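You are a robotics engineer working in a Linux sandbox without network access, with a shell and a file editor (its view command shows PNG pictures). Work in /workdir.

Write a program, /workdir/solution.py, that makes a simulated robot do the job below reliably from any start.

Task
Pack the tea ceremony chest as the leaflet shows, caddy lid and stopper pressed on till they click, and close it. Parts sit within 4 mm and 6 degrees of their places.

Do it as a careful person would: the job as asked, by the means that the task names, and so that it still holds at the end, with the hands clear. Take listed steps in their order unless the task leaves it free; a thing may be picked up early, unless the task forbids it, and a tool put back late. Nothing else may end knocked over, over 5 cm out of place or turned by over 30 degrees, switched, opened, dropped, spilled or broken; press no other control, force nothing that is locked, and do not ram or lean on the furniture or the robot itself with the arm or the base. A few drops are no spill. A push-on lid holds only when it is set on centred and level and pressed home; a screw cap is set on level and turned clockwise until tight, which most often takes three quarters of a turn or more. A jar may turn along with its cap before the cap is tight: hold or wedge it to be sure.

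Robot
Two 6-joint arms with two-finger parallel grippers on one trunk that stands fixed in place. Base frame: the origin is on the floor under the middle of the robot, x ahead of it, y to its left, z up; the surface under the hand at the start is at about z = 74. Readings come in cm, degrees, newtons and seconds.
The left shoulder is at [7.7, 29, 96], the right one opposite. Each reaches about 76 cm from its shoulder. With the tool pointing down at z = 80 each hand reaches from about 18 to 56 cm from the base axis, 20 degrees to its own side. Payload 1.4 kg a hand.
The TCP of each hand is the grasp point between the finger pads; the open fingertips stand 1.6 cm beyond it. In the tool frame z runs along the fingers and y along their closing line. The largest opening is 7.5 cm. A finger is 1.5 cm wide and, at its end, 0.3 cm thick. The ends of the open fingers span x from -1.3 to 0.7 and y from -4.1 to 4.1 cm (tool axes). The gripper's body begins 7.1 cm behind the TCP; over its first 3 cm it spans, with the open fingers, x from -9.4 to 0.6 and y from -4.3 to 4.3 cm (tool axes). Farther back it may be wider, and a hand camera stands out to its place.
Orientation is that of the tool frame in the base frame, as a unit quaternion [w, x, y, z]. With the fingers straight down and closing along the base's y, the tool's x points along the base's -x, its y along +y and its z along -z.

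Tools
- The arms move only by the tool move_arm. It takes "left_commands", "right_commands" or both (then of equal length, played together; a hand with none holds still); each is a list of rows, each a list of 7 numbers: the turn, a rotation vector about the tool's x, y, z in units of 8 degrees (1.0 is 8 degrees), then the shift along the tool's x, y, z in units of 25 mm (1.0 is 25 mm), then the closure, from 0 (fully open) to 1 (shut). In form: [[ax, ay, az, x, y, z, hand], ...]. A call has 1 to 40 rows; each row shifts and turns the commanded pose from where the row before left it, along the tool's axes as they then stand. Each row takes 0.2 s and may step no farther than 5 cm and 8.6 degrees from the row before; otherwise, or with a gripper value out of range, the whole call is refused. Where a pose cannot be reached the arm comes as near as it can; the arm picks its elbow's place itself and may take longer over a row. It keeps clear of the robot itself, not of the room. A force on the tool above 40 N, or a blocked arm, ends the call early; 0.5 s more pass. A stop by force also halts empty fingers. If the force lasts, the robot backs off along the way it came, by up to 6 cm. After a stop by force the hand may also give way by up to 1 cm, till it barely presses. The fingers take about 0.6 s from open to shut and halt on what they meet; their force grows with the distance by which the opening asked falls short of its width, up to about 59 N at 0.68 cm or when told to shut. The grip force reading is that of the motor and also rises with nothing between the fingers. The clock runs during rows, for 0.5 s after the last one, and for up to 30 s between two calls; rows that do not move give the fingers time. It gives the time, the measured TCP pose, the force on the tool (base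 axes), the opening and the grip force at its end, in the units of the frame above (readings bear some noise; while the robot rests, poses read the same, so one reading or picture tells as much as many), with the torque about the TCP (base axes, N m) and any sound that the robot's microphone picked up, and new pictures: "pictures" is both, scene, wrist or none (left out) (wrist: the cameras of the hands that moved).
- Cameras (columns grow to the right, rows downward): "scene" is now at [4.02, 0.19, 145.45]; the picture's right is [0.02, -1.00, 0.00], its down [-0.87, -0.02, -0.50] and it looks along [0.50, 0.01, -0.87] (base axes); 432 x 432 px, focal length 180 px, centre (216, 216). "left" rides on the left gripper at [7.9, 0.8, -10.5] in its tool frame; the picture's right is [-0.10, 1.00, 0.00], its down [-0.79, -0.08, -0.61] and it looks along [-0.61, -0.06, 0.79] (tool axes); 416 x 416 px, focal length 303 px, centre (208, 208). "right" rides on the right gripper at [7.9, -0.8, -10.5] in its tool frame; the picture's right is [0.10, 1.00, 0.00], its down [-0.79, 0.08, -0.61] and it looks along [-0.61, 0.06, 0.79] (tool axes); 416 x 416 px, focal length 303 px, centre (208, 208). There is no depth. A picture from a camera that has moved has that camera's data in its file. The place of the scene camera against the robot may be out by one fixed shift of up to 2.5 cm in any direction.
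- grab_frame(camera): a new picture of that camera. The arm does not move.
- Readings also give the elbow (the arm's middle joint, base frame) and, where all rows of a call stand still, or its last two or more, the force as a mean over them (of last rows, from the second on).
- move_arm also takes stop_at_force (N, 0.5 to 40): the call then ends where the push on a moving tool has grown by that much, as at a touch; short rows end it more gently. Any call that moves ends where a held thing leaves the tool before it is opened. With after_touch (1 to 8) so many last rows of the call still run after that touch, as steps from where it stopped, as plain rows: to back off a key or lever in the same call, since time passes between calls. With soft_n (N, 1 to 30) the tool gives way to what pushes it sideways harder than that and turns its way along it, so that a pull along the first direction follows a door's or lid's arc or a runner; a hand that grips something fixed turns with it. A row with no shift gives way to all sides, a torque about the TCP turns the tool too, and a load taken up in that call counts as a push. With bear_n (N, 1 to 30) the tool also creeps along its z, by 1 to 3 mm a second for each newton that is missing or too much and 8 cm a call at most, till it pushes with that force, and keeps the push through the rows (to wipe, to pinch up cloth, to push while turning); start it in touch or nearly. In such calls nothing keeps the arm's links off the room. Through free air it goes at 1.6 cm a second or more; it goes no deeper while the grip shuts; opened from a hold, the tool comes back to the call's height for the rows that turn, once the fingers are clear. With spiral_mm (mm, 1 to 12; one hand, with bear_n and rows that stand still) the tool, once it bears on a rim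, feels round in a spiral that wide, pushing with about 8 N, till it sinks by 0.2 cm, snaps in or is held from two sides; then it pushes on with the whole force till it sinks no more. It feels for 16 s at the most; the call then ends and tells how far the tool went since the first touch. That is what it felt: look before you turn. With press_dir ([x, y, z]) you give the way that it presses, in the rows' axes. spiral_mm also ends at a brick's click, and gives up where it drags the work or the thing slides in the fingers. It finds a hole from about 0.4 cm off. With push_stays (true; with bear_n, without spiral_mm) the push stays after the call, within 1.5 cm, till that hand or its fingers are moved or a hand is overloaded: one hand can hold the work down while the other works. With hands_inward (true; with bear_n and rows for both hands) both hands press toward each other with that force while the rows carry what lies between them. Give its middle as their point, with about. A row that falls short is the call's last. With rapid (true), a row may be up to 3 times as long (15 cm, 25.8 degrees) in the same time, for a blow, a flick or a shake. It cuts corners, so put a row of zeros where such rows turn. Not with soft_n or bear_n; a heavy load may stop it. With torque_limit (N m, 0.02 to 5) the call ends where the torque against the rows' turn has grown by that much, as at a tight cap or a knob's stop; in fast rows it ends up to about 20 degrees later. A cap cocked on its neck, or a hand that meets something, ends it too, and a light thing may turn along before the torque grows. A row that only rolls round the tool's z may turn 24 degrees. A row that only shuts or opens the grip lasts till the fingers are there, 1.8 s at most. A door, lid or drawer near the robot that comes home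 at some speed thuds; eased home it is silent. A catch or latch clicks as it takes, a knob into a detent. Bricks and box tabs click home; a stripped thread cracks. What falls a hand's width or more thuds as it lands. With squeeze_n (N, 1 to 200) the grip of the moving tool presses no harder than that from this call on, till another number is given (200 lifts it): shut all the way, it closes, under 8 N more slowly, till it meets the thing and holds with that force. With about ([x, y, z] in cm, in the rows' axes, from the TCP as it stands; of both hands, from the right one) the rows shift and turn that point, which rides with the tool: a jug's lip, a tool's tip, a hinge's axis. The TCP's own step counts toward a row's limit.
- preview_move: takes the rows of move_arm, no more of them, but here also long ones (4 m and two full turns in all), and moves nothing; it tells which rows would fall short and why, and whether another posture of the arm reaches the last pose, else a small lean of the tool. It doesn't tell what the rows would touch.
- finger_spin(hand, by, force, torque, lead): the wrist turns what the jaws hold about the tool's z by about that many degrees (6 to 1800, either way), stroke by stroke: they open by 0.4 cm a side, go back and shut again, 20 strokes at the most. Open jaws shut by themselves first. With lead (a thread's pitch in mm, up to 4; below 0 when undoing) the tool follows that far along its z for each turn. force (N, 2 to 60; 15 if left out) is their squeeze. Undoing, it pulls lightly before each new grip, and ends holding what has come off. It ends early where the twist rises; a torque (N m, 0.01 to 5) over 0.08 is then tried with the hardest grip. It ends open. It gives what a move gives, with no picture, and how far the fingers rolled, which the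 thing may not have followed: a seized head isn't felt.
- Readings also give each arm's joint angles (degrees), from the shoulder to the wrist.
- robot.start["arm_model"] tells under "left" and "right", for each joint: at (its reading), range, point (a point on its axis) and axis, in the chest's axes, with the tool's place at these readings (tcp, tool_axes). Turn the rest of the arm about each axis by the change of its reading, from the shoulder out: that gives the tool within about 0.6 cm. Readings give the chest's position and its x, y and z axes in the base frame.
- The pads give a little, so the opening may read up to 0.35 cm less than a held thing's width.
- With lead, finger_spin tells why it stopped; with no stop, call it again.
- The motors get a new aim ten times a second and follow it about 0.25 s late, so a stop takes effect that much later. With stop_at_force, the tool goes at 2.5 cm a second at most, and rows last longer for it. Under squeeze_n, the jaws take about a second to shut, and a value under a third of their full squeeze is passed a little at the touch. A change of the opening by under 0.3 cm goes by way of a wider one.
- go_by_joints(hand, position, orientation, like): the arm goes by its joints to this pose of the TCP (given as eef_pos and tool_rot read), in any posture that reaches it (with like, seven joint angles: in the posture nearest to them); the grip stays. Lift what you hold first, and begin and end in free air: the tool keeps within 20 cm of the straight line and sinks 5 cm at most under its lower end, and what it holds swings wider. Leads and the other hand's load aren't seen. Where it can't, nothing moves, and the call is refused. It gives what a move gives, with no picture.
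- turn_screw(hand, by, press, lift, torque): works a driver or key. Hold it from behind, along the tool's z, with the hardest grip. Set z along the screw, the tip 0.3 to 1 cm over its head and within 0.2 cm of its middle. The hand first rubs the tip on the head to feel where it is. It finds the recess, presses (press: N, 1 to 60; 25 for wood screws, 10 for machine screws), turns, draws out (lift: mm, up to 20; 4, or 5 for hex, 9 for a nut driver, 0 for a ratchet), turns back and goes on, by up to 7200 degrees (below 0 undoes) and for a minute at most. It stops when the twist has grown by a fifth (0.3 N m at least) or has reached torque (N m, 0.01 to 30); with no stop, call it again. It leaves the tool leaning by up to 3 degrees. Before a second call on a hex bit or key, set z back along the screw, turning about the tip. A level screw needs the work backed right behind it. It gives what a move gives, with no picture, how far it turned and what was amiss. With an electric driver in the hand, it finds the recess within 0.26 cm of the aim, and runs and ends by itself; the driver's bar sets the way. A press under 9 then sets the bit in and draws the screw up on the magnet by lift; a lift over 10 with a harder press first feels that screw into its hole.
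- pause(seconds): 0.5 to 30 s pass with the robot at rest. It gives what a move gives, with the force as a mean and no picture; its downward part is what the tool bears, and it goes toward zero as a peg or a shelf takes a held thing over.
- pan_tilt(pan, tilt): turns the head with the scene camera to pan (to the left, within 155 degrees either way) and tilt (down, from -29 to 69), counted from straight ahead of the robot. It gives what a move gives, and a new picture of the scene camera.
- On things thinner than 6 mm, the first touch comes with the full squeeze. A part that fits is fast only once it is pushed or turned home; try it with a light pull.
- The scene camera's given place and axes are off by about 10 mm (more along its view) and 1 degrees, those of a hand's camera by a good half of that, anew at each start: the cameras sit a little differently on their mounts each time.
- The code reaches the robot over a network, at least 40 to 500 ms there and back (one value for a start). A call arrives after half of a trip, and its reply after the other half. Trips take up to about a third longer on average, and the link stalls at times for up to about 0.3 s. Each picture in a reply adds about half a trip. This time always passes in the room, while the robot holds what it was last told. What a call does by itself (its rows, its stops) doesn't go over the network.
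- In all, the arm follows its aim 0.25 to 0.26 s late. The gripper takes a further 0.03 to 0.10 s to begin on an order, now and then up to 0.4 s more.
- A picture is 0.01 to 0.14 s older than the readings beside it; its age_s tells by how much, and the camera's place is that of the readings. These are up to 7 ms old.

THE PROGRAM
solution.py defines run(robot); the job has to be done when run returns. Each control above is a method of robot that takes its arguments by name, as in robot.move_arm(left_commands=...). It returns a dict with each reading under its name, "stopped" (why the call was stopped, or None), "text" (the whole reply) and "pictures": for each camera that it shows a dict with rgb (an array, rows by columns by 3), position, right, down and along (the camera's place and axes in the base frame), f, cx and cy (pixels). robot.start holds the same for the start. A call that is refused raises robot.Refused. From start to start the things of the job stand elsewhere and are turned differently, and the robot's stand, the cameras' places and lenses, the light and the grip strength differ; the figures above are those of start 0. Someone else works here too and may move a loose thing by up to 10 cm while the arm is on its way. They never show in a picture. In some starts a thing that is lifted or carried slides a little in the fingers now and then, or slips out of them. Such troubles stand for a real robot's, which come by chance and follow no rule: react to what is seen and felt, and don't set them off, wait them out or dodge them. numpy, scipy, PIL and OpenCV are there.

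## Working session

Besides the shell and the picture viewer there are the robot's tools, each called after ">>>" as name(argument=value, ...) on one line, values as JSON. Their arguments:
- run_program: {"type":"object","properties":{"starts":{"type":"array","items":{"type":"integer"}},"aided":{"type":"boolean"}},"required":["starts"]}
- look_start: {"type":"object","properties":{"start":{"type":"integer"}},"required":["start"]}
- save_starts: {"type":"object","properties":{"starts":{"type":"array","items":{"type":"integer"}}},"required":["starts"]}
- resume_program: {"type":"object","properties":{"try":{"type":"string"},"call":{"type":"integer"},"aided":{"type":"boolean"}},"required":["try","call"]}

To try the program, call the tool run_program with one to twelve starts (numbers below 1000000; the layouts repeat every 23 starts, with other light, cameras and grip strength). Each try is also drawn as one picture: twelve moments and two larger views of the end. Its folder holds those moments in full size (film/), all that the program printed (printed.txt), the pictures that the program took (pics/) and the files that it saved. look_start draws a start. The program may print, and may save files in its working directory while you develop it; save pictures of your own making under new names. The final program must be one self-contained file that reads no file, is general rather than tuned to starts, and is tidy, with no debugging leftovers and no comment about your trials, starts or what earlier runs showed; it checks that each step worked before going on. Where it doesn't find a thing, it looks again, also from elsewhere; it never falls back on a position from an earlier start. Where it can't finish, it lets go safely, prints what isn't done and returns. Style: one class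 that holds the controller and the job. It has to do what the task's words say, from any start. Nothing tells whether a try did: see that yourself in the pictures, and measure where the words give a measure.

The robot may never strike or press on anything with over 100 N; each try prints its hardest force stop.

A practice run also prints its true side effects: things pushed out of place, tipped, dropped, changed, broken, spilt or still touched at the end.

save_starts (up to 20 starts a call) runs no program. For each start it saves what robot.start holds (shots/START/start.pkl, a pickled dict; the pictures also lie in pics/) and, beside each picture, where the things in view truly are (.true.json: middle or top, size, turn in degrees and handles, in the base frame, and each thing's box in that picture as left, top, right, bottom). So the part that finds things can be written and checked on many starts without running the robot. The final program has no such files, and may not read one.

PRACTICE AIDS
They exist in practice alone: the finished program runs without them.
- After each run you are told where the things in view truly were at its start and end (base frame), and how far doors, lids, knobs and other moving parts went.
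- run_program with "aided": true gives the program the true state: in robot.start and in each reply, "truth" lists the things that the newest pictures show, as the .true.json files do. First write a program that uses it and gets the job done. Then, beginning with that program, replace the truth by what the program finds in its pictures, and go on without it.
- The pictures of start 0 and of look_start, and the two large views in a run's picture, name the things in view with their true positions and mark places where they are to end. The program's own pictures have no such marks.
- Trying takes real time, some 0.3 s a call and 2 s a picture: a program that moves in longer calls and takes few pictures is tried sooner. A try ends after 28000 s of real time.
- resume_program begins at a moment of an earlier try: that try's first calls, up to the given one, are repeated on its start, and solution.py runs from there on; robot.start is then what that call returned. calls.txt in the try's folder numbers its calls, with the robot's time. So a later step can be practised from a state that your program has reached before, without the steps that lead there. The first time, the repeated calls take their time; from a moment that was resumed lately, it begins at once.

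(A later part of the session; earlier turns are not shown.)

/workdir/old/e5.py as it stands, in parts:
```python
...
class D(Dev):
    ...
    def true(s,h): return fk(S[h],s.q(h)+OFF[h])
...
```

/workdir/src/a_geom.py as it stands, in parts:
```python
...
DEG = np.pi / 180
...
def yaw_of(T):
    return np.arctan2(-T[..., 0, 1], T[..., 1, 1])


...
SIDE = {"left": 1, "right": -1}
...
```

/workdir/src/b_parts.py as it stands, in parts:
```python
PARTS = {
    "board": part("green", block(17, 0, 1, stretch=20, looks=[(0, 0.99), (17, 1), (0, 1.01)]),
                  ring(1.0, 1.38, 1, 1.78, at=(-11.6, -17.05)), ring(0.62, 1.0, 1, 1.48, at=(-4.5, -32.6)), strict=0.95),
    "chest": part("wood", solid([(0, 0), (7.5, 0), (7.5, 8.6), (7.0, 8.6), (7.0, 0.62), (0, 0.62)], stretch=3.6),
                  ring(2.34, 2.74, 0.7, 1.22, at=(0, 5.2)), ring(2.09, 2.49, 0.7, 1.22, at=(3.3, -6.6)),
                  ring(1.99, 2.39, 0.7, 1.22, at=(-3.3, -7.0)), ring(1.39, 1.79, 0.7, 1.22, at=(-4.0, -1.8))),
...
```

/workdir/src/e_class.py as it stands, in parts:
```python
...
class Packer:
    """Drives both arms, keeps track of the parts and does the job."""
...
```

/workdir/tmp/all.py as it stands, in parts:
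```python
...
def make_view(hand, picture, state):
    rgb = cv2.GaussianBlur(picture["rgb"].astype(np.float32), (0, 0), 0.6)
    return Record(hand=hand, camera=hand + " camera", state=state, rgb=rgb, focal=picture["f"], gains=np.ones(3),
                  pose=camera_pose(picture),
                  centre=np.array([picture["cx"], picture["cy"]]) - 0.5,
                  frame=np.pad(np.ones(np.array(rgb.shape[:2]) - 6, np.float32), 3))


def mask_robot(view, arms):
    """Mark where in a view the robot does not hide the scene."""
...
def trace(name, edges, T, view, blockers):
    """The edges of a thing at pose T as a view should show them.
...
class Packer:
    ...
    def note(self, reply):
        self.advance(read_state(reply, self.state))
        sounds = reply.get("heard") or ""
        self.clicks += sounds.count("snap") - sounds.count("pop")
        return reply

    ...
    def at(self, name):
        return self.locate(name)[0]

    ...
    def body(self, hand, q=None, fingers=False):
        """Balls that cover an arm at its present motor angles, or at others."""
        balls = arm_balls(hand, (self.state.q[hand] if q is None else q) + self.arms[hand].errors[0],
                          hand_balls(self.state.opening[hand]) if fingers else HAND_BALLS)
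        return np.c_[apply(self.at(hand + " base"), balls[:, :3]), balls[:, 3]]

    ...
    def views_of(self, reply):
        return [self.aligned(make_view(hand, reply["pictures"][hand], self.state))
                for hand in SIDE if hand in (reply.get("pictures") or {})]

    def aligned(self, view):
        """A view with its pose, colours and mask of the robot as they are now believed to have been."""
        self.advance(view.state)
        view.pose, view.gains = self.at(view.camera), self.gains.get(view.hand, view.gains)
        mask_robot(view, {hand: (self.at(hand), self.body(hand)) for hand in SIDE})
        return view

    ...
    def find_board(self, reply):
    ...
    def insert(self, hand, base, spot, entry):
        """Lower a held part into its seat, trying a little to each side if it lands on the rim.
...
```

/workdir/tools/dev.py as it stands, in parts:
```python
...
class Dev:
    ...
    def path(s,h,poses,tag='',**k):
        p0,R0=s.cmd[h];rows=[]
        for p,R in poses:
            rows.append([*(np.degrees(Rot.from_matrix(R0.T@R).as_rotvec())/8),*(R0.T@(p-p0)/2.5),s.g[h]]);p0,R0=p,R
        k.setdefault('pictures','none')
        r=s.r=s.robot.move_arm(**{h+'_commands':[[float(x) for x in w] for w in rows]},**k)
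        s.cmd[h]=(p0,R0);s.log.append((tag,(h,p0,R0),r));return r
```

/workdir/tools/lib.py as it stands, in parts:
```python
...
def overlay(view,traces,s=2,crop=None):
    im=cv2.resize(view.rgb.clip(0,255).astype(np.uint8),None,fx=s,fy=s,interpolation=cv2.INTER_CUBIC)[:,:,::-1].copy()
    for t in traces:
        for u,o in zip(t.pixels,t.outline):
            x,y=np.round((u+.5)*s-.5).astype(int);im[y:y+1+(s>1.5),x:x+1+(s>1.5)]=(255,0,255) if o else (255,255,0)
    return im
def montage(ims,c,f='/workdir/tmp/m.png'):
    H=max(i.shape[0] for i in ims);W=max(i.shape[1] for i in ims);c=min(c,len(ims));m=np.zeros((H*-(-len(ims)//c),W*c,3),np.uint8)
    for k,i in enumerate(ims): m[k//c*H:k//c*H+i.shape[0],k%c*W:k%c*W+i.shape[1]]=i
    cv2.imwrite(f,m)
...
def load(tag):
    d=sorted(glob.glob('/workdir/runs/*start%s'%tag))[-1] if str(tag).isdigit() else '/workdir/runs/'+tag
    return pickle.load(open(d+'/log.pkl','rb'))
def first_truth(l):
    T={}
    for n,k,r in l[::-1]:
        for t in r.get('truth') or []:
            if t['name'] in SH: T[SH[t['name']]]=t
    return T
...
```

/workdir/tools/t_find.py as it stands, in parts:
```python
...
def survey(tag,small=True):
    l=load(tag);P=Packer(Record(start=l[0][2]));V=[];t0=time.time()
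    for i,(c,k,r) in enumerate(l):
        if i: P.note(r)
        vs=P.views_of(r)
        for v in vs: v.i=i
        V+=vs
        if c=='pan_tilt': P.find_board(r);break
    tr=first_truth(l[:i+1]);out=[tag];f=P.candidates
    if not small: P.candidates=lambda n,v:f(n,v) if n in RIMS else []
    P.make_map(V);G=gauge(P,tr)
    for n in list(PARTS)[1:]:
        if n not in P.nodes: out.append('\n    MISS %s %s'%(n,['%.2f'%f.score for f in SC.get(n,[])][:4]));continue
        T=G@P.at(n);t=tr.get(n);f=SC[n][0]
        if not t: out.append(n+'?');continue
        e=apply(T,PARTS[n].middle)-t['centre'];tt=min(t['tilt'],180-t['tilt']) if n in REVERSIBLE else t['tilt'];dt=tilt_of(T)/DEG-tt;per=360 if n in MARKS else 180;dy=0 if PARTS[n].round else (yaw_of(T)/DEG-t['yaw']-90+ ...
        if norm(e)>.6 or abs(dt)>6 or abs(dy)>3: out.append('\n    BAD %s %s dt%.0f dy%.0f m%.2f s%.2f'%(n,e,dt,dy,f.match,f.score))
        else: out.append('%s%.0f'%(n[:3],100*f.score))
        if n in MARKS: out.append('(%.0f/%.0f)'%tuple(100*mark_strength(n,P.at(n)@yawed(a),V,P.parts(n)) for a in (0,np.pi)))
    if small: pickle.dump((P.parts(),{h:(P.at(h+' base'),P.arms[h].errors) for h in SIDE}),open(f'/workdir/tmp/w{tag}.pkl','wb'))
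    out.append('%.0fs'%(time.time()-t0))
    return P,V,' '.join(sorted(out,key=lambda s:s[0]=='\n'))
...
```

```bash
cd /workdir; cat src/e_class.py src/f_belief.py; cat tools/lib.py; cat src/z_dev.py; cat tmp/x.py
```

```text
# How little is known at first about each kind of strain, joint by joint, and how much is left over.
STRAIN_DOUBT = np.array([[0.6, 0.7, 0.7, 2.0, 1.7, 2.4], [0.1, 0, 0, 0.15, 0.12, 0.12],
                         [0, 0.05, 0.08, 0.5, 0.5, 0.5], [0, 0, 0, 0.15, 0.15, 0.15]]) * DEG
STRAIN_USUAL = np.outer([0, -0.13, -0.02, -0.13, 0], np.ones(6)) * DEG
DRIFT = 0.12 * DEG


class Packer:
    """Drives both arms, keeps track of the parts and does the job."""

    def __init__(self, robot):
        self.robot, self.troubles = robot, (RuntimeError, robot.Refused)
        self.state = read_state(robot.start, None)
        self.covariance = np.zeros((0, 0))
        self.arms = {hand: Record(command=self.state.q[hand], leads=np.zeros((6, 2)), opening=WIDE,
                                  doubt=BAND_DOUBT, lost=True, sliding=False, errors=STRAIN_USUAL.copy(),
                                  slot=self.new_slot(np.r_[STRAIN_DOUBT.ravel(), np.full(6, DRIFT)]))
                     for hand in SIDE}
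        self.nodes, self.gains, self.reserved, self.done = {}, {}, [], []
        self.box, self.clicks, self.landings = "chest", 0, dict.fromkeys(PLACES, 0)
        self.missing, self.last_found, self.chest_left_at, self.mishaps = set(), None, np.zeros(2), []
        for hand in SIDE:
            self.put(hand + " base", pose(shoulder(hand), (0, -0.7 * DEG, 0)) @ pose(-shoulder(hand)))
            self.loosen(hand + " base", (1.2, 0.5, 0.4), (0.3 * DEG, 0.5 * DEG, 0), pose(shoulder(hand)))
            mount = inverse(forward(hand, self.state.q[hand])[0]) @ camera_pose(robot.start["pictures"][hand])
            self.put(hand + " camera", self.at(hand) @ mount, hand)
            self.loosen(hand + " camera", (0.35, 0.35, 0.7), 0.35 * DEG)

    # ---------------------------------------------------------------------------- belief
    # One Kalman filter holds the errors of both arms and the poses of all cameras and parts.
    # Each pose is kept relative to what carries it: a hand, another part, or the room (None).

    def new_slot(self, sigmas):
        first = len(self.covariance)
        self.covariance = np.pad(self.covariance, (0, len(sigmas)))
        self.covariance[first:, first:] = np.diag(sigmas ** 2)
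        return slice(first, first + len(sigmas))

    def note(self, reply):
        self.advance(read_state(reply, self.state))
        sounds = reply.get("heard") or ""
        self.clicks += sounds.count("snap") - sounds.count("pop")
        return reply

    def advance(self, state):
        """Pass on to other readings; the farther an arm went, the less of its drift is known."""
        before, self.state = self.state, state
        for hand, arm in self.arms.items():
            keep = np.exp(-abs(self.state.q[hand] - before.q[hand]).max() / (30 * DEG))
            drift = np.arange(arm.slot.stop - 6, arm.slot.stop)
            arm.errors[-1] *= keep
            self.covariance[drift] *= keep
            self.covariance[:, drift] *= keep
            self.covariance[drift, drift] += (1 - keep ** 2) * DRIFT ** 2

    def locate(self, name):
        """A pose in the base frame, and its twist for each of the filter's unknowns."""
        slope = np.zeros((6, len(self.covariance)))
        if name is None:
            return np.eye(4), slope
        if name in SIDE:
            causes = np.vstack([self.state.strains[name], np.ones(6)])
            T, _, twists = forward(name, self.state.q[name] + (causes * self.arms[name].errors).sum(0))
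            base, slope = self.locate(name + " base")
            slope[:, self.arms[name].slot] = adjoint(base) @ np.hstack([twists * cause for cause in causes])
            return base @ T, slope
        node = self.nodes[name]
        T, slope = self.locate(node.parent)
        slope[:, node.slot] = adjoint(T @ node.local)
        return T @ node.local, slope

    def at(self, name):
        return self.locate(name)[0]

    def motor_joints(self, hand, T):
        """The motor angles that truly bring the tool to a pose."""
        q, errors = joints_for(hand, inverse(self.at(hand + " base")) @ T), self.arms[hand].errors
        return q - (strains(hand, q, self.state.play[hand]) * errors[:-1]).sum(0) - errors[-1]

    def body(self, hand, q=None, fingers=False):
        """Balls that cover an arm at its present motor angles, or at others."""
        balls = arm_balls(hand, (self.state.q[hand] if q is None else q) + self.arms[hand].errors[0],
                          hand_balls(self.state.opening[hand]) if fingers else HAND_BALLS)
        return np.c_[apply(self.at(hand + " base"), balls[:, :3]), balls[:, 3]]

    def relation(self, name, reference):
        """How each unknown moves a thing, in its own axes, against another."""
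        T, slope = self.locate(name)
        return adjoint(inverse(T)) @ (slope - self.locate(reference)[1])

    def put(self, name, T, parent=None):
        """Take a thing to be exactly at a pose, carried by parent."""
        slot = self.nodes[name].slot if name in self.nodes else self.new_slot(np.zeros(6))
        self.nodes[name] = Record(parent=parent, local=inverse(self.at(parent)) @ T, slot=slot)
        self.covariance[slot] = self.covariance[:, slot] = 0

    def attach(self, name, parent):
        """Hand a thing over to another carrier, keeping all that is known of its pose."""
        node, change = self.nodes[name], np.eye(len(self.covariance))
        change[node.slot] = self.relation(name, parent)
        self.covariance = change @ self.covariance @ change.T
        node.parent, node.local = parent, inverse(self.at(parent)) @ self.at(name)

    def loosen(self, name, shift, turn, frame=None):
        """Allow that a thing has moved by about so much, in the axes of a frame or in its own."""
        slot = self.nodes[name].slot
        self.covariance[slot, slot] += scatter(shift, turn, None if frame is None else inverse(self.at(name)) @ frame)

    def update(self, slope, information, pull, trust=0.9):
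        """Take in a fit.  It may be a mismatch, so it never removes all of the doubt."""
        across = self.covariance @ slope.T
        gain = across @ inverse(np.eye(6) + information @ (slope @ across + FIT_FLOOR))
        step = gain @ pull
        self.covariance -= trust * gain @ information @ across.T
        self.covariance = (self.covariance + self.covariance.T) / 2
        for arm in self.arms.values():
            arm.errors += step[arm.slot].reshape(-1, 6)
        for node in self.nodes.values():
            node.local = node.local @ nudge(step[node.slot])

    def lose(self, name, why):
        """Break off a step, and have a part looked for anew."""
        self.missing.add(name)
        raise RuntimeError("the %s %s" % (name, why))

    def parts(self, *without):
        return {name: self.at(name) for name in PARTS if name in self.nodes and name not in without}

    def contents(self, carrier):
        direct = [name for name in PARTS if name in self.nodes and self.nodes[name].parent == carrier]
        return direct + [inner for name in direct for inner in self.contents(name)]

    def held(self, hand):
        return next(iter(self.contents(hand)), None)

import sys,glob,pickle,time,os
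sys.path.insert(0,'/workdir/tools')
os.environ['OMP_NUM_THREADS']='1';os.environ['OPENBLAS_NUM_THREADS']='1'
_s=''.join(open(f).read() for f in sorted(glob.glob('/workdir/src/[a-y]_*.py')));open('/workdir/tmp/all.py','w').write(_s);exec(compile(_s,'/workdir/tmp/all.py','exec'));cv2.setNumThreads(1)
np.set_printoptions(precision=2,suppress=True,linewidth=170)
A=np.array
def overlay(view,traces,s=2,crop=None):
    im=cv2.resize(view.rgb.clip(0,255).astype(np.uint8),None,fx=s,fy=s,interpolation=cv2.INTER_CUBIC)[:,:,::-1].copy()
    for t in traces:
        for u,o in zip(t.pixels,t.outline):
            x,y=np.round((u+.5)*s-.5).astype(int);im[y:y+1+(s>1.5),x:x+1+(s>1.5)]=(255,0,255) if o else (255,255,0)
    return im
def montage(ims,c,f='/workdir/tmp/m.png'):
    H=max(i.shape[0] for i in ims);W=max(i.shape[1] for i in ims);c=min(c,len(ims));m=np.zeros((H*-(-len(ims)//c),W*c,3),np.uint8)
    for k,i in enumerate(ims): m[k//c*H:k//c*H+i.shape[0],k%c*W:k%c*W+i.shape[1]]=i
    cv2.imwrite(f,m)
def qpose(r,h):
    from scipy.spatial.transform import Rotation as Rot
    w,x,y,z=r[h+'_tool_rot'];return pose(r[h+'_eef_pos'],Rot.from_quat([x,y,z,w]).as_rotvec())
def rawview(pic,T):
    cl=np.pad(np.ones(np.array(pic['rgb'].shape[:2])-6,np.float32),3)
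    return Record(rgb=cv2.GaussianBlur(pic['rgb'].astype(np.float32),(0,0),.6),pose=T,focal=pic['f'],centre=A([pic['cx'],pic['cy']])-.5,clear=cl,gains=np.ones(3))

SH={'tea chest':'chest','matcha bowl':'bowl','purple pad':'pad','red caddy':'caddy','black tube':'tube','bamboo whisk':'whisk','blue sweets jar':'jar','pink holder':'holder','linen roll':'linen','upper tier':'tier','scoop case':'case','folded hand fan':'fan','chest lid':'lid','caddy lid':'cap','straw stopper':'stopper','green work board':'board'}
def load(tag):
    d=sorted(glob.glob('/workdir/runs/*start%s'%tag))[-1] if str(tag).isdigit() else '/workdir/runs/'+tag
    return pickle.load(open(d+'/log.pkl','rb'))
def first_truth(l):
    T={}
    for n,k,r in l[::-1]:
        for t in r.get('truth') or []:
            if t['name'] in SH: T[SH[t['name']]]=t
    return T
def tpose(n,t):
    z=t['foot_top_z'][0];return yawed((t['yaw']+90)*DEG*(not PARTS[n].round),[*t['centre'][:2],z])

sys.modules['__main__'].Refused=type('Refused',(Exception,),{})


import pickle as _pk, time as _time, traceback as _tb
np.set_printoptions(precision=2, suppress=True, linewidth=170)
_SH={'tea chest':'chest','matcha bowl':'bowl','purple pad':'pad','red caddy':'caddy','black tube':'tube','bamboo whisk':'whisk','blue sweets jar':'jar','pink holder':'holder','linen roll':'linen','upper tier':'tier','scoop case':'case','folded hand fan':'fan','chest lid':'lid','caddy lid':'cap','straw stopper':'stopper','green work board':'board'}
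_D = Record(notes=[], truth={}, log=[], clock=0, fits=[], snaps={}, P=None, last={})
def _say(*a): _D.notes.append('%d %.0fs ' % (len(_D.log) - 1, _D.clock) + ' '.join(map(str, a)))
class _Rec:
    def __init__(s, robot):
        s._r = robot; s.start = robot.start; s.Refused = robot.Refused; _D.log.append(('start', {}, robot.start))
    def __getattr__(s, n):
        def f(**k):
            try: r = getattr(s._r, n)(**k)
            except Exception as e: _D.log.append((n, k, {'refused': str(e)})); _say('   REFUSED', n, str(e)[:200]); raise
            _D.log.append((n, k, r)); _D.clock = r.get('clock', _D.clock)
            if 'clock' in r and 'left_eef_pos' in r: _D.last = r
            for t in r.get('truth') or []:
                if t['name'] in _SH: _D.truth[_SH[t['name']]] = t
            odd = {a: b for a, b in r.items() if not a.startswith(('left', 'right', 'chest', 'head ')) and a not in ('text', 'clock', 'pictures', 'truth') and b or 'reach' in a}
            if odd and n == 'move_arm': _say('   ODD', str(odd)[:300])
            return r
        return f
def _wrap(name, after=None, before=None):
    f = getattr(Packer, name)
    def g(s, *a, **k):
        n = len(_D.log)
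        if before: before(s, *a, **k)
        try: r = f(s, *a, **k)
        except RuntimeError as e:
            if not getattr(e, 'said', 0): _say('   ERR', name, e); e.said = 1
            raise
        if after: after(s, r, len(_D.log) - n, *a, **k)
        return r
    setattr(Packer, name, g)
_fit = fit
def fit(*a):
    r = _fit(*a); _D.fits.append('%s%.0f/%d' % (a[4][0].hand[0], 100 * r.match, r.count) if r else '-'); return r
def _rel(s, n):
    if n not in PLACES: return ''
    b, at = PLACES[n][:2]; E = pose(-np.array(at)) @ inverse(placed(s.at('chest'), s.at(b)[:3, 3])) @ s.at(n); m = apply(E, PARTS[n].middle)
    o = 'bel %s t%.1f' % (np.r_[m[:2], E[2, 3]], tilt_of(E) / DEG); T = _D.truth
    if not PARTS[n].round: o += ' y%.1f' % (yaw_of(E) / DEG)
    if n in T and b in T and 'chest' in T:
        d = yawed(-(T['chest']['yaw'] + 90) * DEG)[:3, :3] @ np.r_[np.subtract(T[n]['centre'], T[b]['centre'])[:2], T[n]['foot_top_z'][0] - T[b]['foot_top_z'][0]] - at
        o += ' TRUE %s t%d' % (d, T[n]['tilt']) + ('' if PARTS[n].round else ' y%d' % (T[n]['yaw'] - T['chest']['yaw']))
    return o
def _snap(s): _D.snaps[len(_D.log) - 1] = _pk.dumps({k: v for k, v in vars(s).items() if k != 'robot'})
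def _mark(s, what, hand, tool):
    n = s.held(hand)
    _say('  @' + what, 'tool', s.at(hand)[:3, 3] - tool[:3, 3], 'F', _D.last[hand + '_wrist_force'], _rel(s, n) if n and norm((s.at(n) - s.at('chest'))[:2, 3]) < 10 else '')
Packer.mark = _mark
_wrap('confirm', lambda s, r, c, n, v: (_say('    see', n, r, *_D.fits[:-len(v)] or _D.fits, _rel(s, n) if norm((s.at(n) - s.at('chest'))[:2, 3]) < 10 else ''), _snap(s)), lambda *a: _D.fits.clear())
_wrap('settle', lambda s, r, c, h, g, p, *a: _say('    settle', c, apply(s.at(h), np.array(p)) - apply(g, np.array(p))))
_wrap('pick', lambda s, r, c, n, p: _say('  picked', n, r, 'w %.2f' % s.state.opening[p.hand]),
      lambda s, n, p: _say(' pick', n, p.hand, 'h%.1f p%.0f' % (apply(p.tool, PAD)[2], np.arctan2(-p.tool[2, 0], -p.tool[2, 2]) / DEG), 'last' if p.last else 'stage', 'at', s.at(n)[:3, 3], 't%.0f' % (tilt_of(s.at(n)) / DEG), 'TRUE', *[_D.truth.get(n, {}).get(k) for k in ('centre', 'tilt')]))
_wrap('sits', lambda s, r, c, n: c and _say(' SITS', n, r, _rel(s, n)))
_wrap('search', lambda s, r, c, n: _say(' searched', n, c, s.at(n)[:3, 3], 'TRUE', _D.truth.get(n, {}).get('centre')))
_wrap('candidates', lambda s, r, c, n, *a: _say('   cand', n, *['%.2f %s t%.0f' % (f.score, f.pose[:3, 3].round(1), tilt_of(f.pose) / DEG) for f in r[:3]]))
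_wrap('watch', lambda s, r, c, h, *a, **k: r or _say('   NOWATCH', h))
_wrap('persist', None, lambda s, n, step, *a: (step.__name__ != 'pack' or _say('==', n, step.__name__), _snap(s)))
for _n in ('set_down', 'move', 'draw_near', 'recover'): _wrap(_n)
_wrap('park', None, lambda s, h, *a: _say('    park', h, *a))
_wrap('rake', None, lambda s, n: _say(' rake', n))
_run = run
def run(robot):
    t = _time.time()
    try: _run(_Rec(robot))
    except Exception: print(_tb.format_exc()[-160:]); _say(_tb.format_exc()[-900:])
    finally:
        _pk.dump(_D.log, open('log.pkl', 'wb')); _pk.dump(_D.snaps, open('snaps.pkl', 'wb')); open('notes.txt', 'w').write('\n'.join(_D.notes) + '\n')
        print('calls', len(_D.log), 'real %.0f cpu %.0f' % (_time.time() - t, _time.process_time()))
def _stop(self, name, step, tries=3, _p=Packer.persist):
    if _D.clock > 2000: raise KeyError('time')
    return _p(self, name, step, 8)
Packer.persist = _stop
```

```bash
cd /workdir; grep -l "Record(start=" tools/*.py | xargs sed -i 's/Record(start=/Record(Refused=Exception,start=/'; cat > tmp/q.py <<'E'
import sys;sys.path.insert(0,'/workdir/tools')
from t_find import *
l=load('024_start10');P=Packer(Record(Refused=Exception,start=l[0][2]));V=[]
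for i,(c,k,r) in enumerate(l):
    if i: P.note(r)
    V+=P.views_of(r)
    if c=='pan_tilt': P.find_board(r);break
tr=first_truth(l[:i+1]);print(tr['board']);print(P.at('board')[:3,3],yaw_of(P.at('board'))/DEG)
sv=make_view('scene',r['pictures']['scene'],P.state);mask_robot(sv,{h:(P.at(h),P.body(h)) for h in SIDE})
ims=[overlay(sv,[trace('board',PARTS['board'].edges,P.at('board'),sv,{})],1)]
for v in V: P.aligned(v);ims.append(overlay(v,[trace('board',PARTS['board'].edges,P.at('board'),v,{})],1))
print(len(V));montage(ims,5)
E
rm -f tmp/m.png; python tmp/q.py
```

```text
{'name': 'green work board', 'centre': [44.5, 12.3, 74.9], 'size': [74.0, 34.0, 1.8], 'yaw': -90.0, 'tilt': 0, 'foot_top_z': [74.0, 75.8]}
[49.9  9.9 74. ] -0.0
26
```

View /workdir/tmp/m.png

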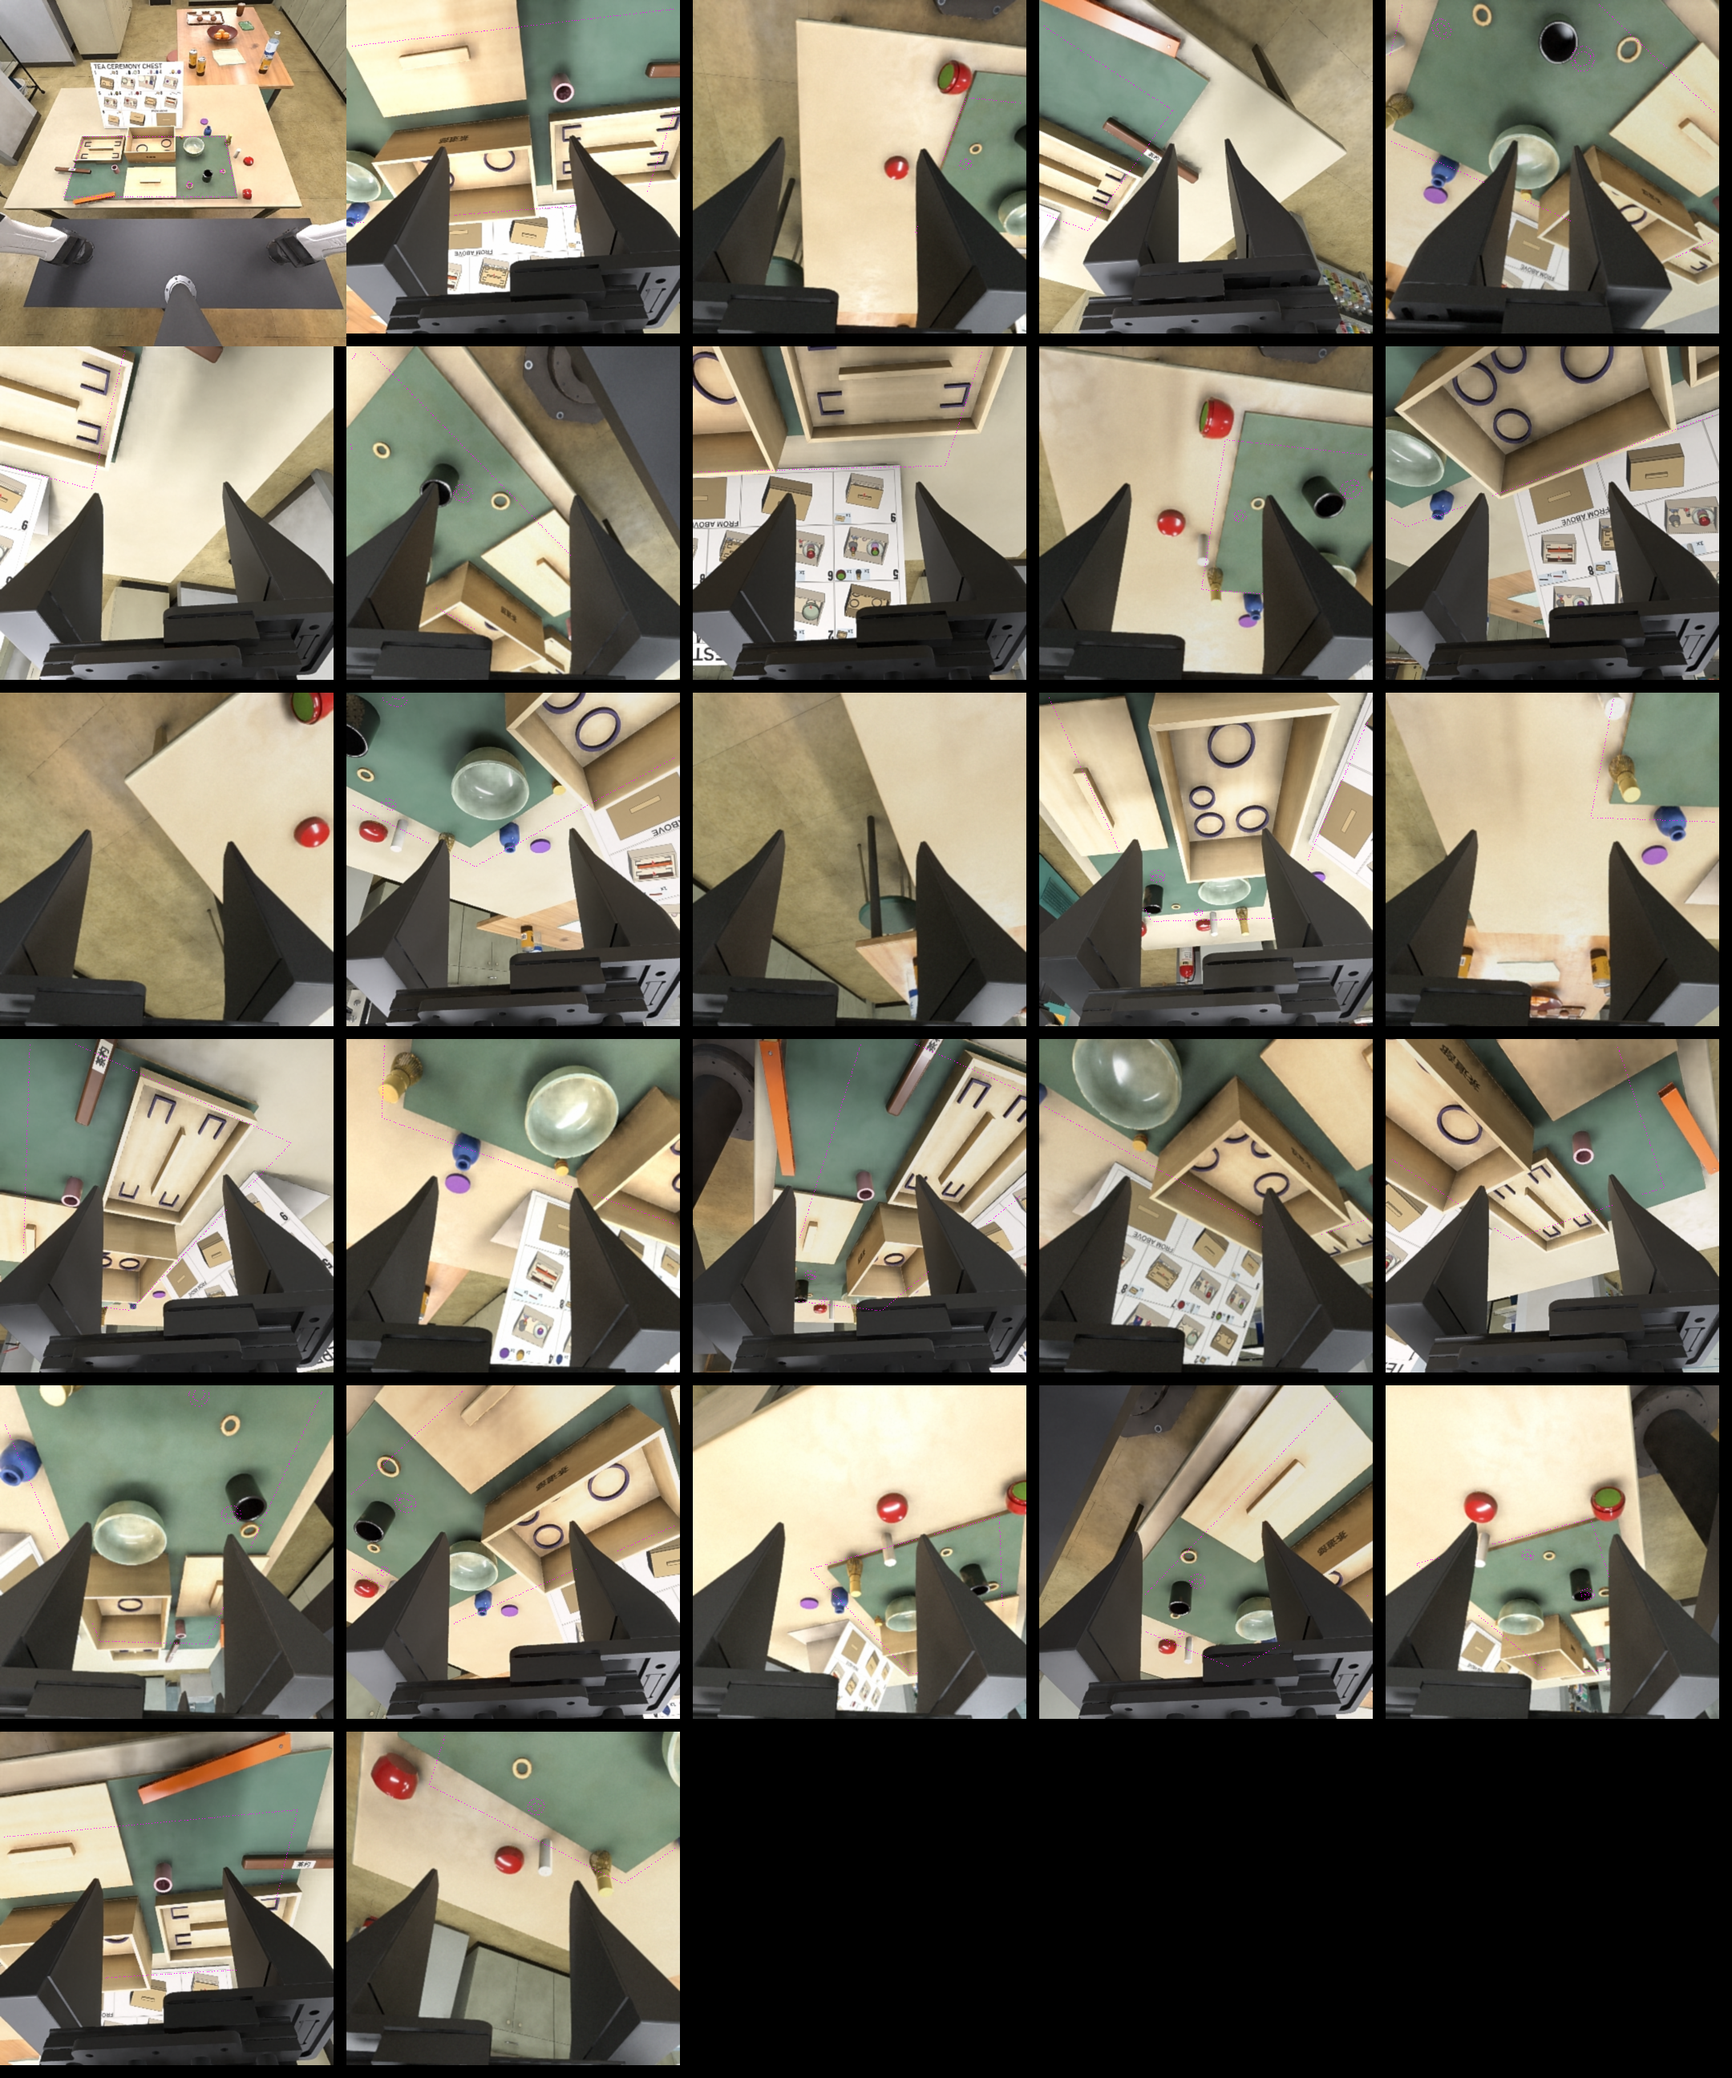

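```bash
cd /workdir; ls runs | tr '\n' ' '; cat > tmp/q.py <<'E'
import sys;sys.path.insert(0,'/workdir/tools')
from t_find import *
import json
for s in range(40):
    st=pickle.load(open(f'/workdir/shots/{s}/start.pkl','rb'));P=Packer(Record(Refused=Exception,start=st))
    f=glob.glob(f'/workdir/shots/{s}/pics/*scene*.true.json')[0];j=json.load(open(f));j=j if isinstance(j,list) else j.get('things') or list(j.values())[0]
    t=[x for x in j if x['name']=='green work board'][0]
    ok=P.find_board(st);print(s,ok and (P.at('board')[:2,3]-t['centre'][:2]).round(1),ok and round(yaw_of(P.at('board'))/DEG-t['yaw']-90),end=' | ')
E
python tmp/q.py
```

```text
002_start1 004_start0 005_start0 006_start2 007_start4 007_start7 008_start7 009_start2 010_start2 011_start100 012_start101 013_start2 014_start102 014_start104 014_start107 015_start117 015_start118 015_start121 015_start127 015_start129 015_start132 015_start135 015_start137 016_start116 016_start119 016_start120 017_start0 017_start11 017_start13 017_start19 018_start0 019_start0 019_start11 019_start13 019_start19 020_start0 020_start11 020_start13 020_start4 021_start11 021_start19 021_start2 021_start6 021_start8 021_start9 022_start0 023_start0 024_start10 024_start12 024_start2 024_start6 024_start8 024_start9 0 [2.1 1.9] 0 | 1 [ 1.2 -2.9] 0 | 2 [-0.3  0.1] 0 | 3 [-0.9  0.1] 0 | 4 [-2.  1.] 1 | 5 [  0.3 -51. ] -1 | 6 [1.6 3. ] 0 | 7 [0.3 1. ] 0 | 8 [ 2.1 -0.9] 0 | 9 [2.  3.3] -2 | 10 [ 5.7 -2.4] 0 | 11 [-0.9  4. ] 0 | 12 [2.3 0.1] -2 | 13 [-0.6  1.9] 0 | 14 [ 1.3 -2.2] 0 | 15 [-1.4  3.5] 0 | 16 [ 0.7 -0.3] 0 | 17 [0.4 1.1] 0 | 18 [-1.2 -1.5] 0 | 19 [1.2 0.7] 0 | 20 [0.4 0.5] 0 | 21 [-2.   0.6] 0 | 22 [-1.1 25.7] -3 | 23 [-0.3 -2.3] 0 | 24 [-0.3 -0.2] 0 | 25 [-0.3  1.9] 0 | 26 [-2.4  1.3] 0 | 27 [-0.5  1.9] 1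 | 28 [-0.6 -2.1] -1 | 29 [-1.7  1.2] 0 | 30 [-1.8  1.3] 0 | 31 [-0.6 -0.6] 0 | 32 [2.6 0.9] 1 | 33 [  1.5 -47.1] 0 | 34 [ 0.9 -1.4] 0 | 35 [-0.1 -2.3] -2 | 36 [ 2.1 -0.2] 0 | 37 [ -1.7 -48.7] -3 | 38 [-0.2 -2.2] 0 | Traceback (most recent call last):
  File "/workdir/tmp/q.py", line 7, in <module>
    t=[x for x in j if x['name']=='green work board'][0]
      ~~~~~~~~~~~~~~~~~~~~~~~~~~~~~~~~~~~~~~~~~~~~~~~^^^
IndexError: list index out of range
```

```bash
cd /workdir; du -sh runs; df -h . | tail -1; mkdir -p sv; cat > tools/mksv.py <<'E'
from lib import *
seen={}
for d in sorted(glob.glob('/workdir/runs/*')):
    s=d.split('start')[-1]
    if int(d.split('/')[-1][:3])<11 or not os.path.exists(d+'/log.pkl'): continue
    if os.path.exists(f'/workdir/sv/{s}.pkl'): continue
    l=pickle.load(open(d+'/log.pkl','rb'));I=[i for i,(c,k,r) in enumerate(l[:30]) if c=='pan_tilt']
    if l[0][2]['clock']>1 or not I: print('skip',d);continue
    pickle.dump(l[:I[0]+1],open(f'/workdir/sv/{s}.pkl','wb'));print(s,I[0],len(first_truth(l[:I[0]+1])),end=' | ')
E
cd tools; python mksv.py
```

```text
4.8G	runs
/dev/vda        252G  6.8G   75G   9% /
100 16 16 | 101 16 16 | skip /workdir/runs/013_start2
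102 28 16 | skip /workdir/runs/014_start104
107 28 16 | 117 16 16 | 118 16 16 | 121 16 16 | 127 16 16 | 129 16 16 | 132 16 16 | 135 16 16 | 137 16 16 | 116 16 16 | 119 16 16 | 120 16 16 | 0 16 16 | 11 16 16 | 13 16 16 | 19 16 16 | 4 16 16 | 2 16 16 | 6 16 16 | 8 16 16 | 9 16 16 | 10 16 16 | 12 16 16 | 
```

```bash
cd /workdir; cat src/d_paths.py src/d_plans.py
```

```text
# ---------------------------------------------------------------------------------- paths

WIDE = 7.5
OPEN_HAND = hand_balls(WIDE)
SQUEEZE = 30.0
ARM_GAP = 2.8

# Friction holds a joint within a band round its command: half the band's width with no load, how
# little is known of its two edges, and how unevenly a moving joint comes to rest at an edge.
BAND = np.array([0.23, 0.18, 0.08, 0.4, 0.42, 0.38]) * DEG
BAND_DOUBT = (np.multiply.outer(np.square([0.08, 0.3, 0.3, 0.35, 0.2, 0.15]), [[1, 1], [1, 1]])
              + np.multiply.outer(np.square([0.06, 0.2, 0.12, 0.12, 0.1, 0.1]), [[1, -1], [-1, 1]])) * DEG ** 2
LANDING = np.array([0.05, 0.12, 0.1, 0.13, 0.13, 0.15]) * DEG

# N m for each radian that a joint is held off its command.
STIFFNESS = np.array([80.0, 80, 80, 10, 10, 10])

# Hand poses for looking over the table: bearing (inward), radius, height, heading, pitch.
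LOOKOUTS = [(30, 38, 97, 0, 5), (45, 26, 96, 0, 0), (0, 23, 96, 0, 0), (-42, 25, 96, 0, 0),
            (-28, 45, 96, 0, 12), (-4, 46, 96, 0, 13), (20, 47, 96, 0, 15), (36, 49, 96, 0, 19),
            (12, 44, 95, 75, 12), (-25, 44, 95, 85, 10), (-25, 30, 95, 90, 10), (20, 36, 95, -85, 15)]


def from_polar(hand, bearing, radius, height, heading, pitch, roll=0.0):
    """A tool pose given round the shoulder; the heading counts from the bearing."""
    x, y, _ = shoulder(hand)
    return aim((x + radius * np.cos(bearing), y + radius * np.sin(bearing), height), bearing + heading, pitch, roll)


def to_polar(hand, T):
    x, y, _ = T[:3, 3] - shoulder(hand)
    bearing = np.arctan2(y, x)
    return np.array([bearing, np.hypot(x, y), T[2, 3], wrap(yaw_of(T) - bearing),
                     np.arctan2(-T[2, 0], -T[2, 2]), np.arcsin(T[2, 1])])


def lookout(hand, index):
    bearing, radius, height, heading, pitch = LOOKOUTS[index % len(LOOKOUTS)]
    inward = -SIDE[hand] * DEG
    return from_polar(hand, bearing * inward, radius, height, heading * inward, pitch * DEG)


def parked(hand, outward=15):
    return from_polar(hand, SIDE[hand] * outward * DEG, 27, 96, 0, 10 * DEG)


def read_state(reply, before):
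    """Motor angles, the side of its play that each joint is on, and the openings."""
    state = Record(q={}, play={}, strains={}, opening={hand: reply[hand + "_grip_width"] for hand in SIDE})
    for hand in SIDE:
        q = np.delete(reply[hand + "_joint angles"], 2) * DEG
        tool, _, twists = forward(hand, q)
        lever = (adjoint(pose(-tool[:3, 3])) @ twists)[:3]
        finer = np.linalg.solve(lever @ lever.T + 60 * np.eye(3), reply[hand + "_eef_pos"] - tool[:3, 3])
        state.q[hand] = q + lever.T @ finer
        state.play[hand] = np.zeros(6) if before is None else np.clip(
            before.play[hand] + (state.q[hand] - before.q[hand]) / (0.2 * DEG), -1, 1)
        state.strains[hand] = strains(hand, state.q[hand], state.play[hand])
    return state


def paced(hand, path, speed=1.0):
    """A joint path cut into rows: gentle at both ends, and up to speed times a full row between."""
    path = np.asarray(path)
    tools = [forward(hand, q)[0] for q in path]
    steps = np.array([twist_of(inverse(a) @ b) for a, b in zip(tools, tools[1:])])
    turns = np.maximum(norm(steps[:, 3:]), 0.8 * abs(np.diff(path, axis=0)).max(1))
    gone = np.r_[0, np.cumsum(np.maximum(norm(steps[:, :3]) / 4.5, turns / (7.8 * DEG)) + 1e-6)]
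    fine = np.linspace(0, gone[-1], 200)
    rate = np.minimum(speed, np.sqrt(0.003 + np.minimum(0.6 * fine, 0.3 * (gone[-1] - fine))))
    clock = np.cumsum(gone[-1] / len(fine) / rate)
    marks = np.interp(np.linspace(0, clock[-1], int(clock[-1]) + 2)[1:], clock, fine)
    return list(np.array([np.interp(marks, gone, joint) for joint in path.T]).T)


def rows_between(hand, path, opening):
    """Rows for move_arm that lead the commanded pose along a joint path."""
    tools, rows = [forward(hand, q)[0] for q in path], []
    for here, goal in zip(tools, tools[1:]):
        whole = twist_of(inverse(here) @ goal)
        for left in range(int(max(norm(whole[:3]) / 4.95, norm(whole[3:]) / (8.5 * DEG))) + 1, 0, -1):
            step = twist_of(inverse(here) @ goal) / left
            rows.append(np.r_[step[3:] / (8 * DEG), step[:3] / 2.5, np.clip(1 - opening / WIDE, 0, 1)].tolist())
            here = here @ nudge(step)
    return rows


def cheapest_step(effect, error, doubt):
    """The joint steps that mend most of an error, given that each joint that moves lands a little off.

    The columns of effect tell what each joint does; doubt holds its scatter going down and going up.
    """
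    best, least = np.zeros(6), error @ error
    for choice in range(1, 64):
        moving = (choice >> np.arange(6)) % 2
        columns = effect * moving
        step = np.linalg.solve(columns.T @ columns + 100 * np.eye(6), columns.T @ error)
        cost = ((columns @ step - error) ** 2).sum() + ((columns * np.where(step < 0, *doubt)) ** 2).sum()
        if cost < least:
            best, least = step, cost
    return best


# ---------------------------------------------------------------------------------- grips

# The middle of the rounded end of a finger, and its very tip, in tool axes.
PAD = np.array([0.05, 0.0, 0.85])
TIP = np.array([0.25, 0.0, 1.58])

# Where the pads may take each part: distance from its middle, height, width there, and a price.
# A box that is taken by its wall is only slid along.
SPOTS = {
    "chest": [(7.25, 7.0, 0.5, 0)],
    "tier": [(0, 1.7, 0.6, 0), (7.2, 2.1, 0.6, 0)],
    "lid": [(0, 2.2, 1.5, 0)],
    "fan": [(0, 1.05, 1.8, 0), (0, 1.5, 1.8, 2)],
    "case": [(0, 1.05, 1.8, 0), (0, 1.5, 1.8, 2)],
    "bowl": [(4.55, 4.7, 0.45, 0)],
    "pad": [(0, 0.97, 4.2, 0)],
    "caddy": [(0, 2.3, 4.6, 0)],
    "cap": [(0, 1.0, 4.6, 0)],
    "stopper": [(0, 1.7, 1.78, 0)],
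    "jar": [(0, 4.75, 2.0, 0.2), (0, 2.0, 3.76, 0), (0, 1.1, 3.76, 0.3)],
    "tube": [(0, 4.4, 3.96, 0.4), (0, 3.7, 3.96, 0), (0, 2.5, 3.96, 0), (0, 1.1, 3.96, 0.4)],
    "holder": [(0, 3.3, 2.6, 0.2), (0, 2.4, 2.6, 0), (0, 1.1, 2.6, 0.4)],
    "whisk": [(0, 5.75, 1.8, 0), (0, 4.4, 1.8, 0), (0, 1.1, 3.0, 1.0)],
    "linen": [(0, 4.8, 1.72, 0), (0, 3.0, 1.72, 0)],
}

# How much wider than a part the fingers must be able to open.
SLACK = 0.7


@lru_cache(None)
def symmetries(name):
    """The turns that leave a part as it was."""
    count = 36 if PARTS[name].round else 2 if name in ("tier", "lid") else 1
    turns = [yawed(2 * np.pi * k / count) for k in range(count)]
    return np.array(turns + [turned_over(name, T, (np.pi, 0, 0)) for T in turns if name in REVERSIBLE])


@lru_cache(None)
def grips(name, sliding):
    """All ways to hold a part, to carry it or to slide it: tool poses in the part's frame, with their widths and prices."""
    shape, ways = PARTS[name], []
    for out, height, width, price in (spot for spot in SPOTS[name] if (spot[0] > 7) == sliding):
        balls, spot = hand_balls(width + SLACK), (0, out, height) if shape.round else (-out, 0, height)
        for roll in (0, 90, -90) if name in MARKS else (0,):
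            for heading in (0, 180) if name == "bowl" else (0,) if shape.round else (-90, 90):
                for pitch in range(-60, 150 if shape.round else 50, 5):
                    tool = (turned_over(name, np.eye(4), (0, roll * DEG, 0))
                            @ aim(spot, heading * DEG, pitch * DEG) @ pose(-PAD))
                    if (distance(name, np.eye(4), apply(tool, balls[:, :3])) > balls[:, 3] + 0.05).all():
                        ways.append((tool, width, price + np.interp(pitch, (-20, 0, 15, 25, 85), (2, 0.8, 0, 0, 1))))
    tools, widths, prices = map(np.array, zip(*ways))
    return Record(tools=tools, widths=widths, prices=prices)


def body_gaps(tools, balls):
    """How far balls that ride on the tool are from the robot's stand and from the posts under its shoulders."""
    x, y, z = np.moveaxis(apply(tools, balls[:, :3]), -1, 0)
    post = np.sqrt((x - 6) ** 2 + (abs(y) - 30) ** 2 + (z - 96.5).clip(0) ** 2) - 8.5
    return np.minimum(np.max([x - 18, abs(y) - 45, z - 86.5], 0), post) - balls[:, 3]


def gaps(tools, balls, parts):
    """How far balls that ride on the tool are from the table, from some parts and from the robot's body."""
    return np.minimum(clearance(apply(tools, balls[:, :3]), parts) - balls[:, 3], body_gaps(tools, balls) - 0.6)


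def kept_off(hand, q):
    """Joint angles like q, but with the hand moved out till it is clear of the robot's body."""
    tools = np.array([pose((far, 0, far / 3)) for far in np.arange(0, 18, 0.5)]) @ forward(hand, q)[0]
    steps = (body_gaps(tools, OPEN_HAND).min(1) > 0.6).argmax()
    return q + (joints_for(hand, tools[steps]) - joints_for(hand, tools[0]) if steps else 0)


def way_out(tool):
    """The steepest way up along which the fingers pass what lies between them."""
    return unit(UP - tool[2, 1] * tool[:3, 1])


def rise_for(name, T, parts):
    """How far a part must go straight up from a pose to be clear of all that is close round it."""
    points = apply(T, PARTS[name].points)
    tops = [apply(where, PARTS[other].points)[:, 2].max() for other, where in parts.items()
            if distance(other, where, points).min() < 2.5]
    return max([4.5] + [top + 1.5 - points[:, 2].min() for top in tops])


def depth_under(name, T, parts):
    """How far a part can go straight down from a pose till it meets something."""
    depths = np.arange(0, 50, 0.25)
    points = apply(T, PARTS[name].points) - depths[:, None, None] * UP
    return depths[(clearance(points, parts).min(1) < 0.05).argmax()]


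def free_map(parts, reserved):
    """For each cell of the map, its signed distance from all parts and from some kept areas."""
    free = np.ones(MAP_SHAPE, np.uint8)
    areas = [apply(T, body.edges[:, :3]) for name, T in parts.items() for body in PARTS[name].solids[name == "board":]]
    for area in areas + reserved:
        cv2.fillConvexPoly(free, cv2.convexHull(map_pixels(area).round().astype(np.int32)), 0)
    return MAP_CELL * (cv2.distanceTransform(free, cv2.DIST_L2, 5) - cv2.distanceTransform(1 - free, cv2.DIST_L2, 5))


def map_pixels(points):
    return ((points[..., :2] - MAP_CORNER) / MAP_CELL)[..., ::-1]


def free_spots(name, turn, parts, reserved, near, count):
    """Points, well apart, on bare level ground where a part that is turned like this has room."""
    board, shape = parts["board"], PARTS[name]
    spots = apply(board, np.mgrid[-15:14:2, -55:56:1, 0:1].reshape(3, -1).T)
    outline = np.vstack([size * (shape.points[::2] - shape.middle) for size in (0.3, 0.65, 1)]) @ turn[:3, :3].T
    points = spots[:, None] + outline
    off_board = (abs(apply(inverse(board), points)[..., :2]) - PARTS["board"].high[:2]).max(-1)
    apart = sample(free_map(parts, reserved), map_pixels(points)).min(1)
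    room = np.minimum(apart, 1 + np.maximum(off_board.min(1), -off_board.max(1)))
    spots[:, 2] = ground(board, spots)
    worth, chosen = np.minimum(room, 4.5) + 0.2 * np.minimum(apart, 12) - 0.06 * norm(spots[:, :2] - near), []
    for spot in spots[[k for k in np.argsort(-worth) if room[k] > 1.5]]:
        if len(chosen) < count and all(norm(spot - other) > 8 for other in chosen):
            chosen.append(spot)
    return chosen


def stages(name, T, parts, reserved):
    """Ways to set a part down for a new grip, the plain ones first: where it is let go and where it comes to rest."""
    shape, yaws = PARTS[name], [yawed(yaw_of(parts["board"]) + 45 * DEG * k) for k in range(8)]
    turns = [(turn, turn) for turn in yaws[:1 if shape.round else 4 if name in RIMS else 8]]
    if tilt_of(T) > 60 * DEG:
        turns += [(turn @ T, turn @ T) for turn in yaws] if shape.round else [
            (turn @ pose(turn=(0, (rest + lean) * DEG, 0)), turn @ pose(turn=(0, rest * DEG, 0)))
            for turn in yaws[::2] for rest, lean in ((0, 32), (0, -32), (90, 32))]

    def standing(turn, spot):
        middle = about_middle(name, spot, turn)
        return shifted(middle, UP * (spot[2] - apply(middle, shape.points)[:, 2].min() + 0.05))

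    own = np.copysign(28, T[1, 3])
    return [(standing(let_go, spot + 0.45 * UP * (let_go[2, 2] != rest[2, 2])), standing(rest, spot))
            for let_go, rest in turns for side, count in ((own, 4), (-own, 1))
            for spot in free_spots(name, rest, parts, reserved, (40, side), count + 4 * (shape.round and rest[2, 2] > 0.9))]


def misfit(name, T, goal):
    """How far a part's middle is from where another pose has it, and by what angle it is off."""
    middle = PARTS[name].middle
    if PARTS[name].round:
        angle = tilt_of(inverse(goal) @ T)
        angle = min(angle, np.pi - angle) if name in REVERSIBLE else angle
    else:
        angle = min(norm(twist_of(inverse(goal @ turn) @ T)[3:]) for turn in symmetries(name))
    return norm(apply(T, middle) - apply(goal, middle)), angle


def raised(hand, q, height):
    """Joint angles like q, but lifted at the shoulder till the tool is about that high."""
    for _ in range(25):
        if forward(hand, q)[0][2, 3] < height:
            q = np.clip(q + np.array([0, -2, 0, 2, 0, 0]) * DEG, JOINT_LOW + 2 * DEG, JOINT_HIGH - 2 * DEG)
    return q


def rounded(hand, corners):
    """A joint path through some corners, which it cuts a little."""
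    path = np.vstack([np.linspace(a, b, 12) for a, b in zip(corners, corners[1:])])
    for _ in range(8):
        path[1:-1] = (path[:-2] + path[1:-1] + path[2:]) / 3
    path[1:-1] = [kept_off(hand, q) for q in path[1:-1]]
    return path


# The leaflet's steps: what each part goes into, where, and how far it slides in at the end.
PLACES = {
    "tube": ("chest", (3.3, -6.6, 0.62), 0.6),
    "bowl": ("chest", (0, 5.2, 0.62), 0.6),
    "holder": ("chest", (-4.0, -1.8, 0.62), 0.6),
    "jar": ("chest", (-3.3, -7.0, 0.62), 0.6),
    "stopper": ("jar", (0, 0, 4.32), 0.68),
    "pad": ("bowl", (0, 0, 1.6), 0),
    "whisk": ("tube", (0, 0, 0.4), 4.6),
    "caddy": ("bowl", (0, 0, 2.48), 0),
    "linen": ("holder", (0, 0, 0.4), 3.6),
    "cap": ("caddy", (0, 0, 2.7), 0.5),
    "tier": ("chest", (0, 0, 8.0), 0.6),
    "fan": ("tier", (-3.6, 0, 0.62), 0.5),
    "case": ("tier", (3.6, 0, 0.62), 0.5),
    "lid": ("tier", (0, 0, 2.6), 0.6),
}
CLICKING = ("stopper", "cap")

# Offsets at which a part is tried on its seat.
DITHER = np.array([[0, 0, 0]] * 2 + [size * yawed(2.4 * k)[:3, 0] for k, size in enumerate(np.linspace(0.1, 0.2, 8))])

# Where the hands reach the open boxes well: within some distance of a point.
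WORK_SPOTS = {"chest": ((39.0, -2.0), 0.0), "tier": ((6.0, 30.0), 45.0)}
```

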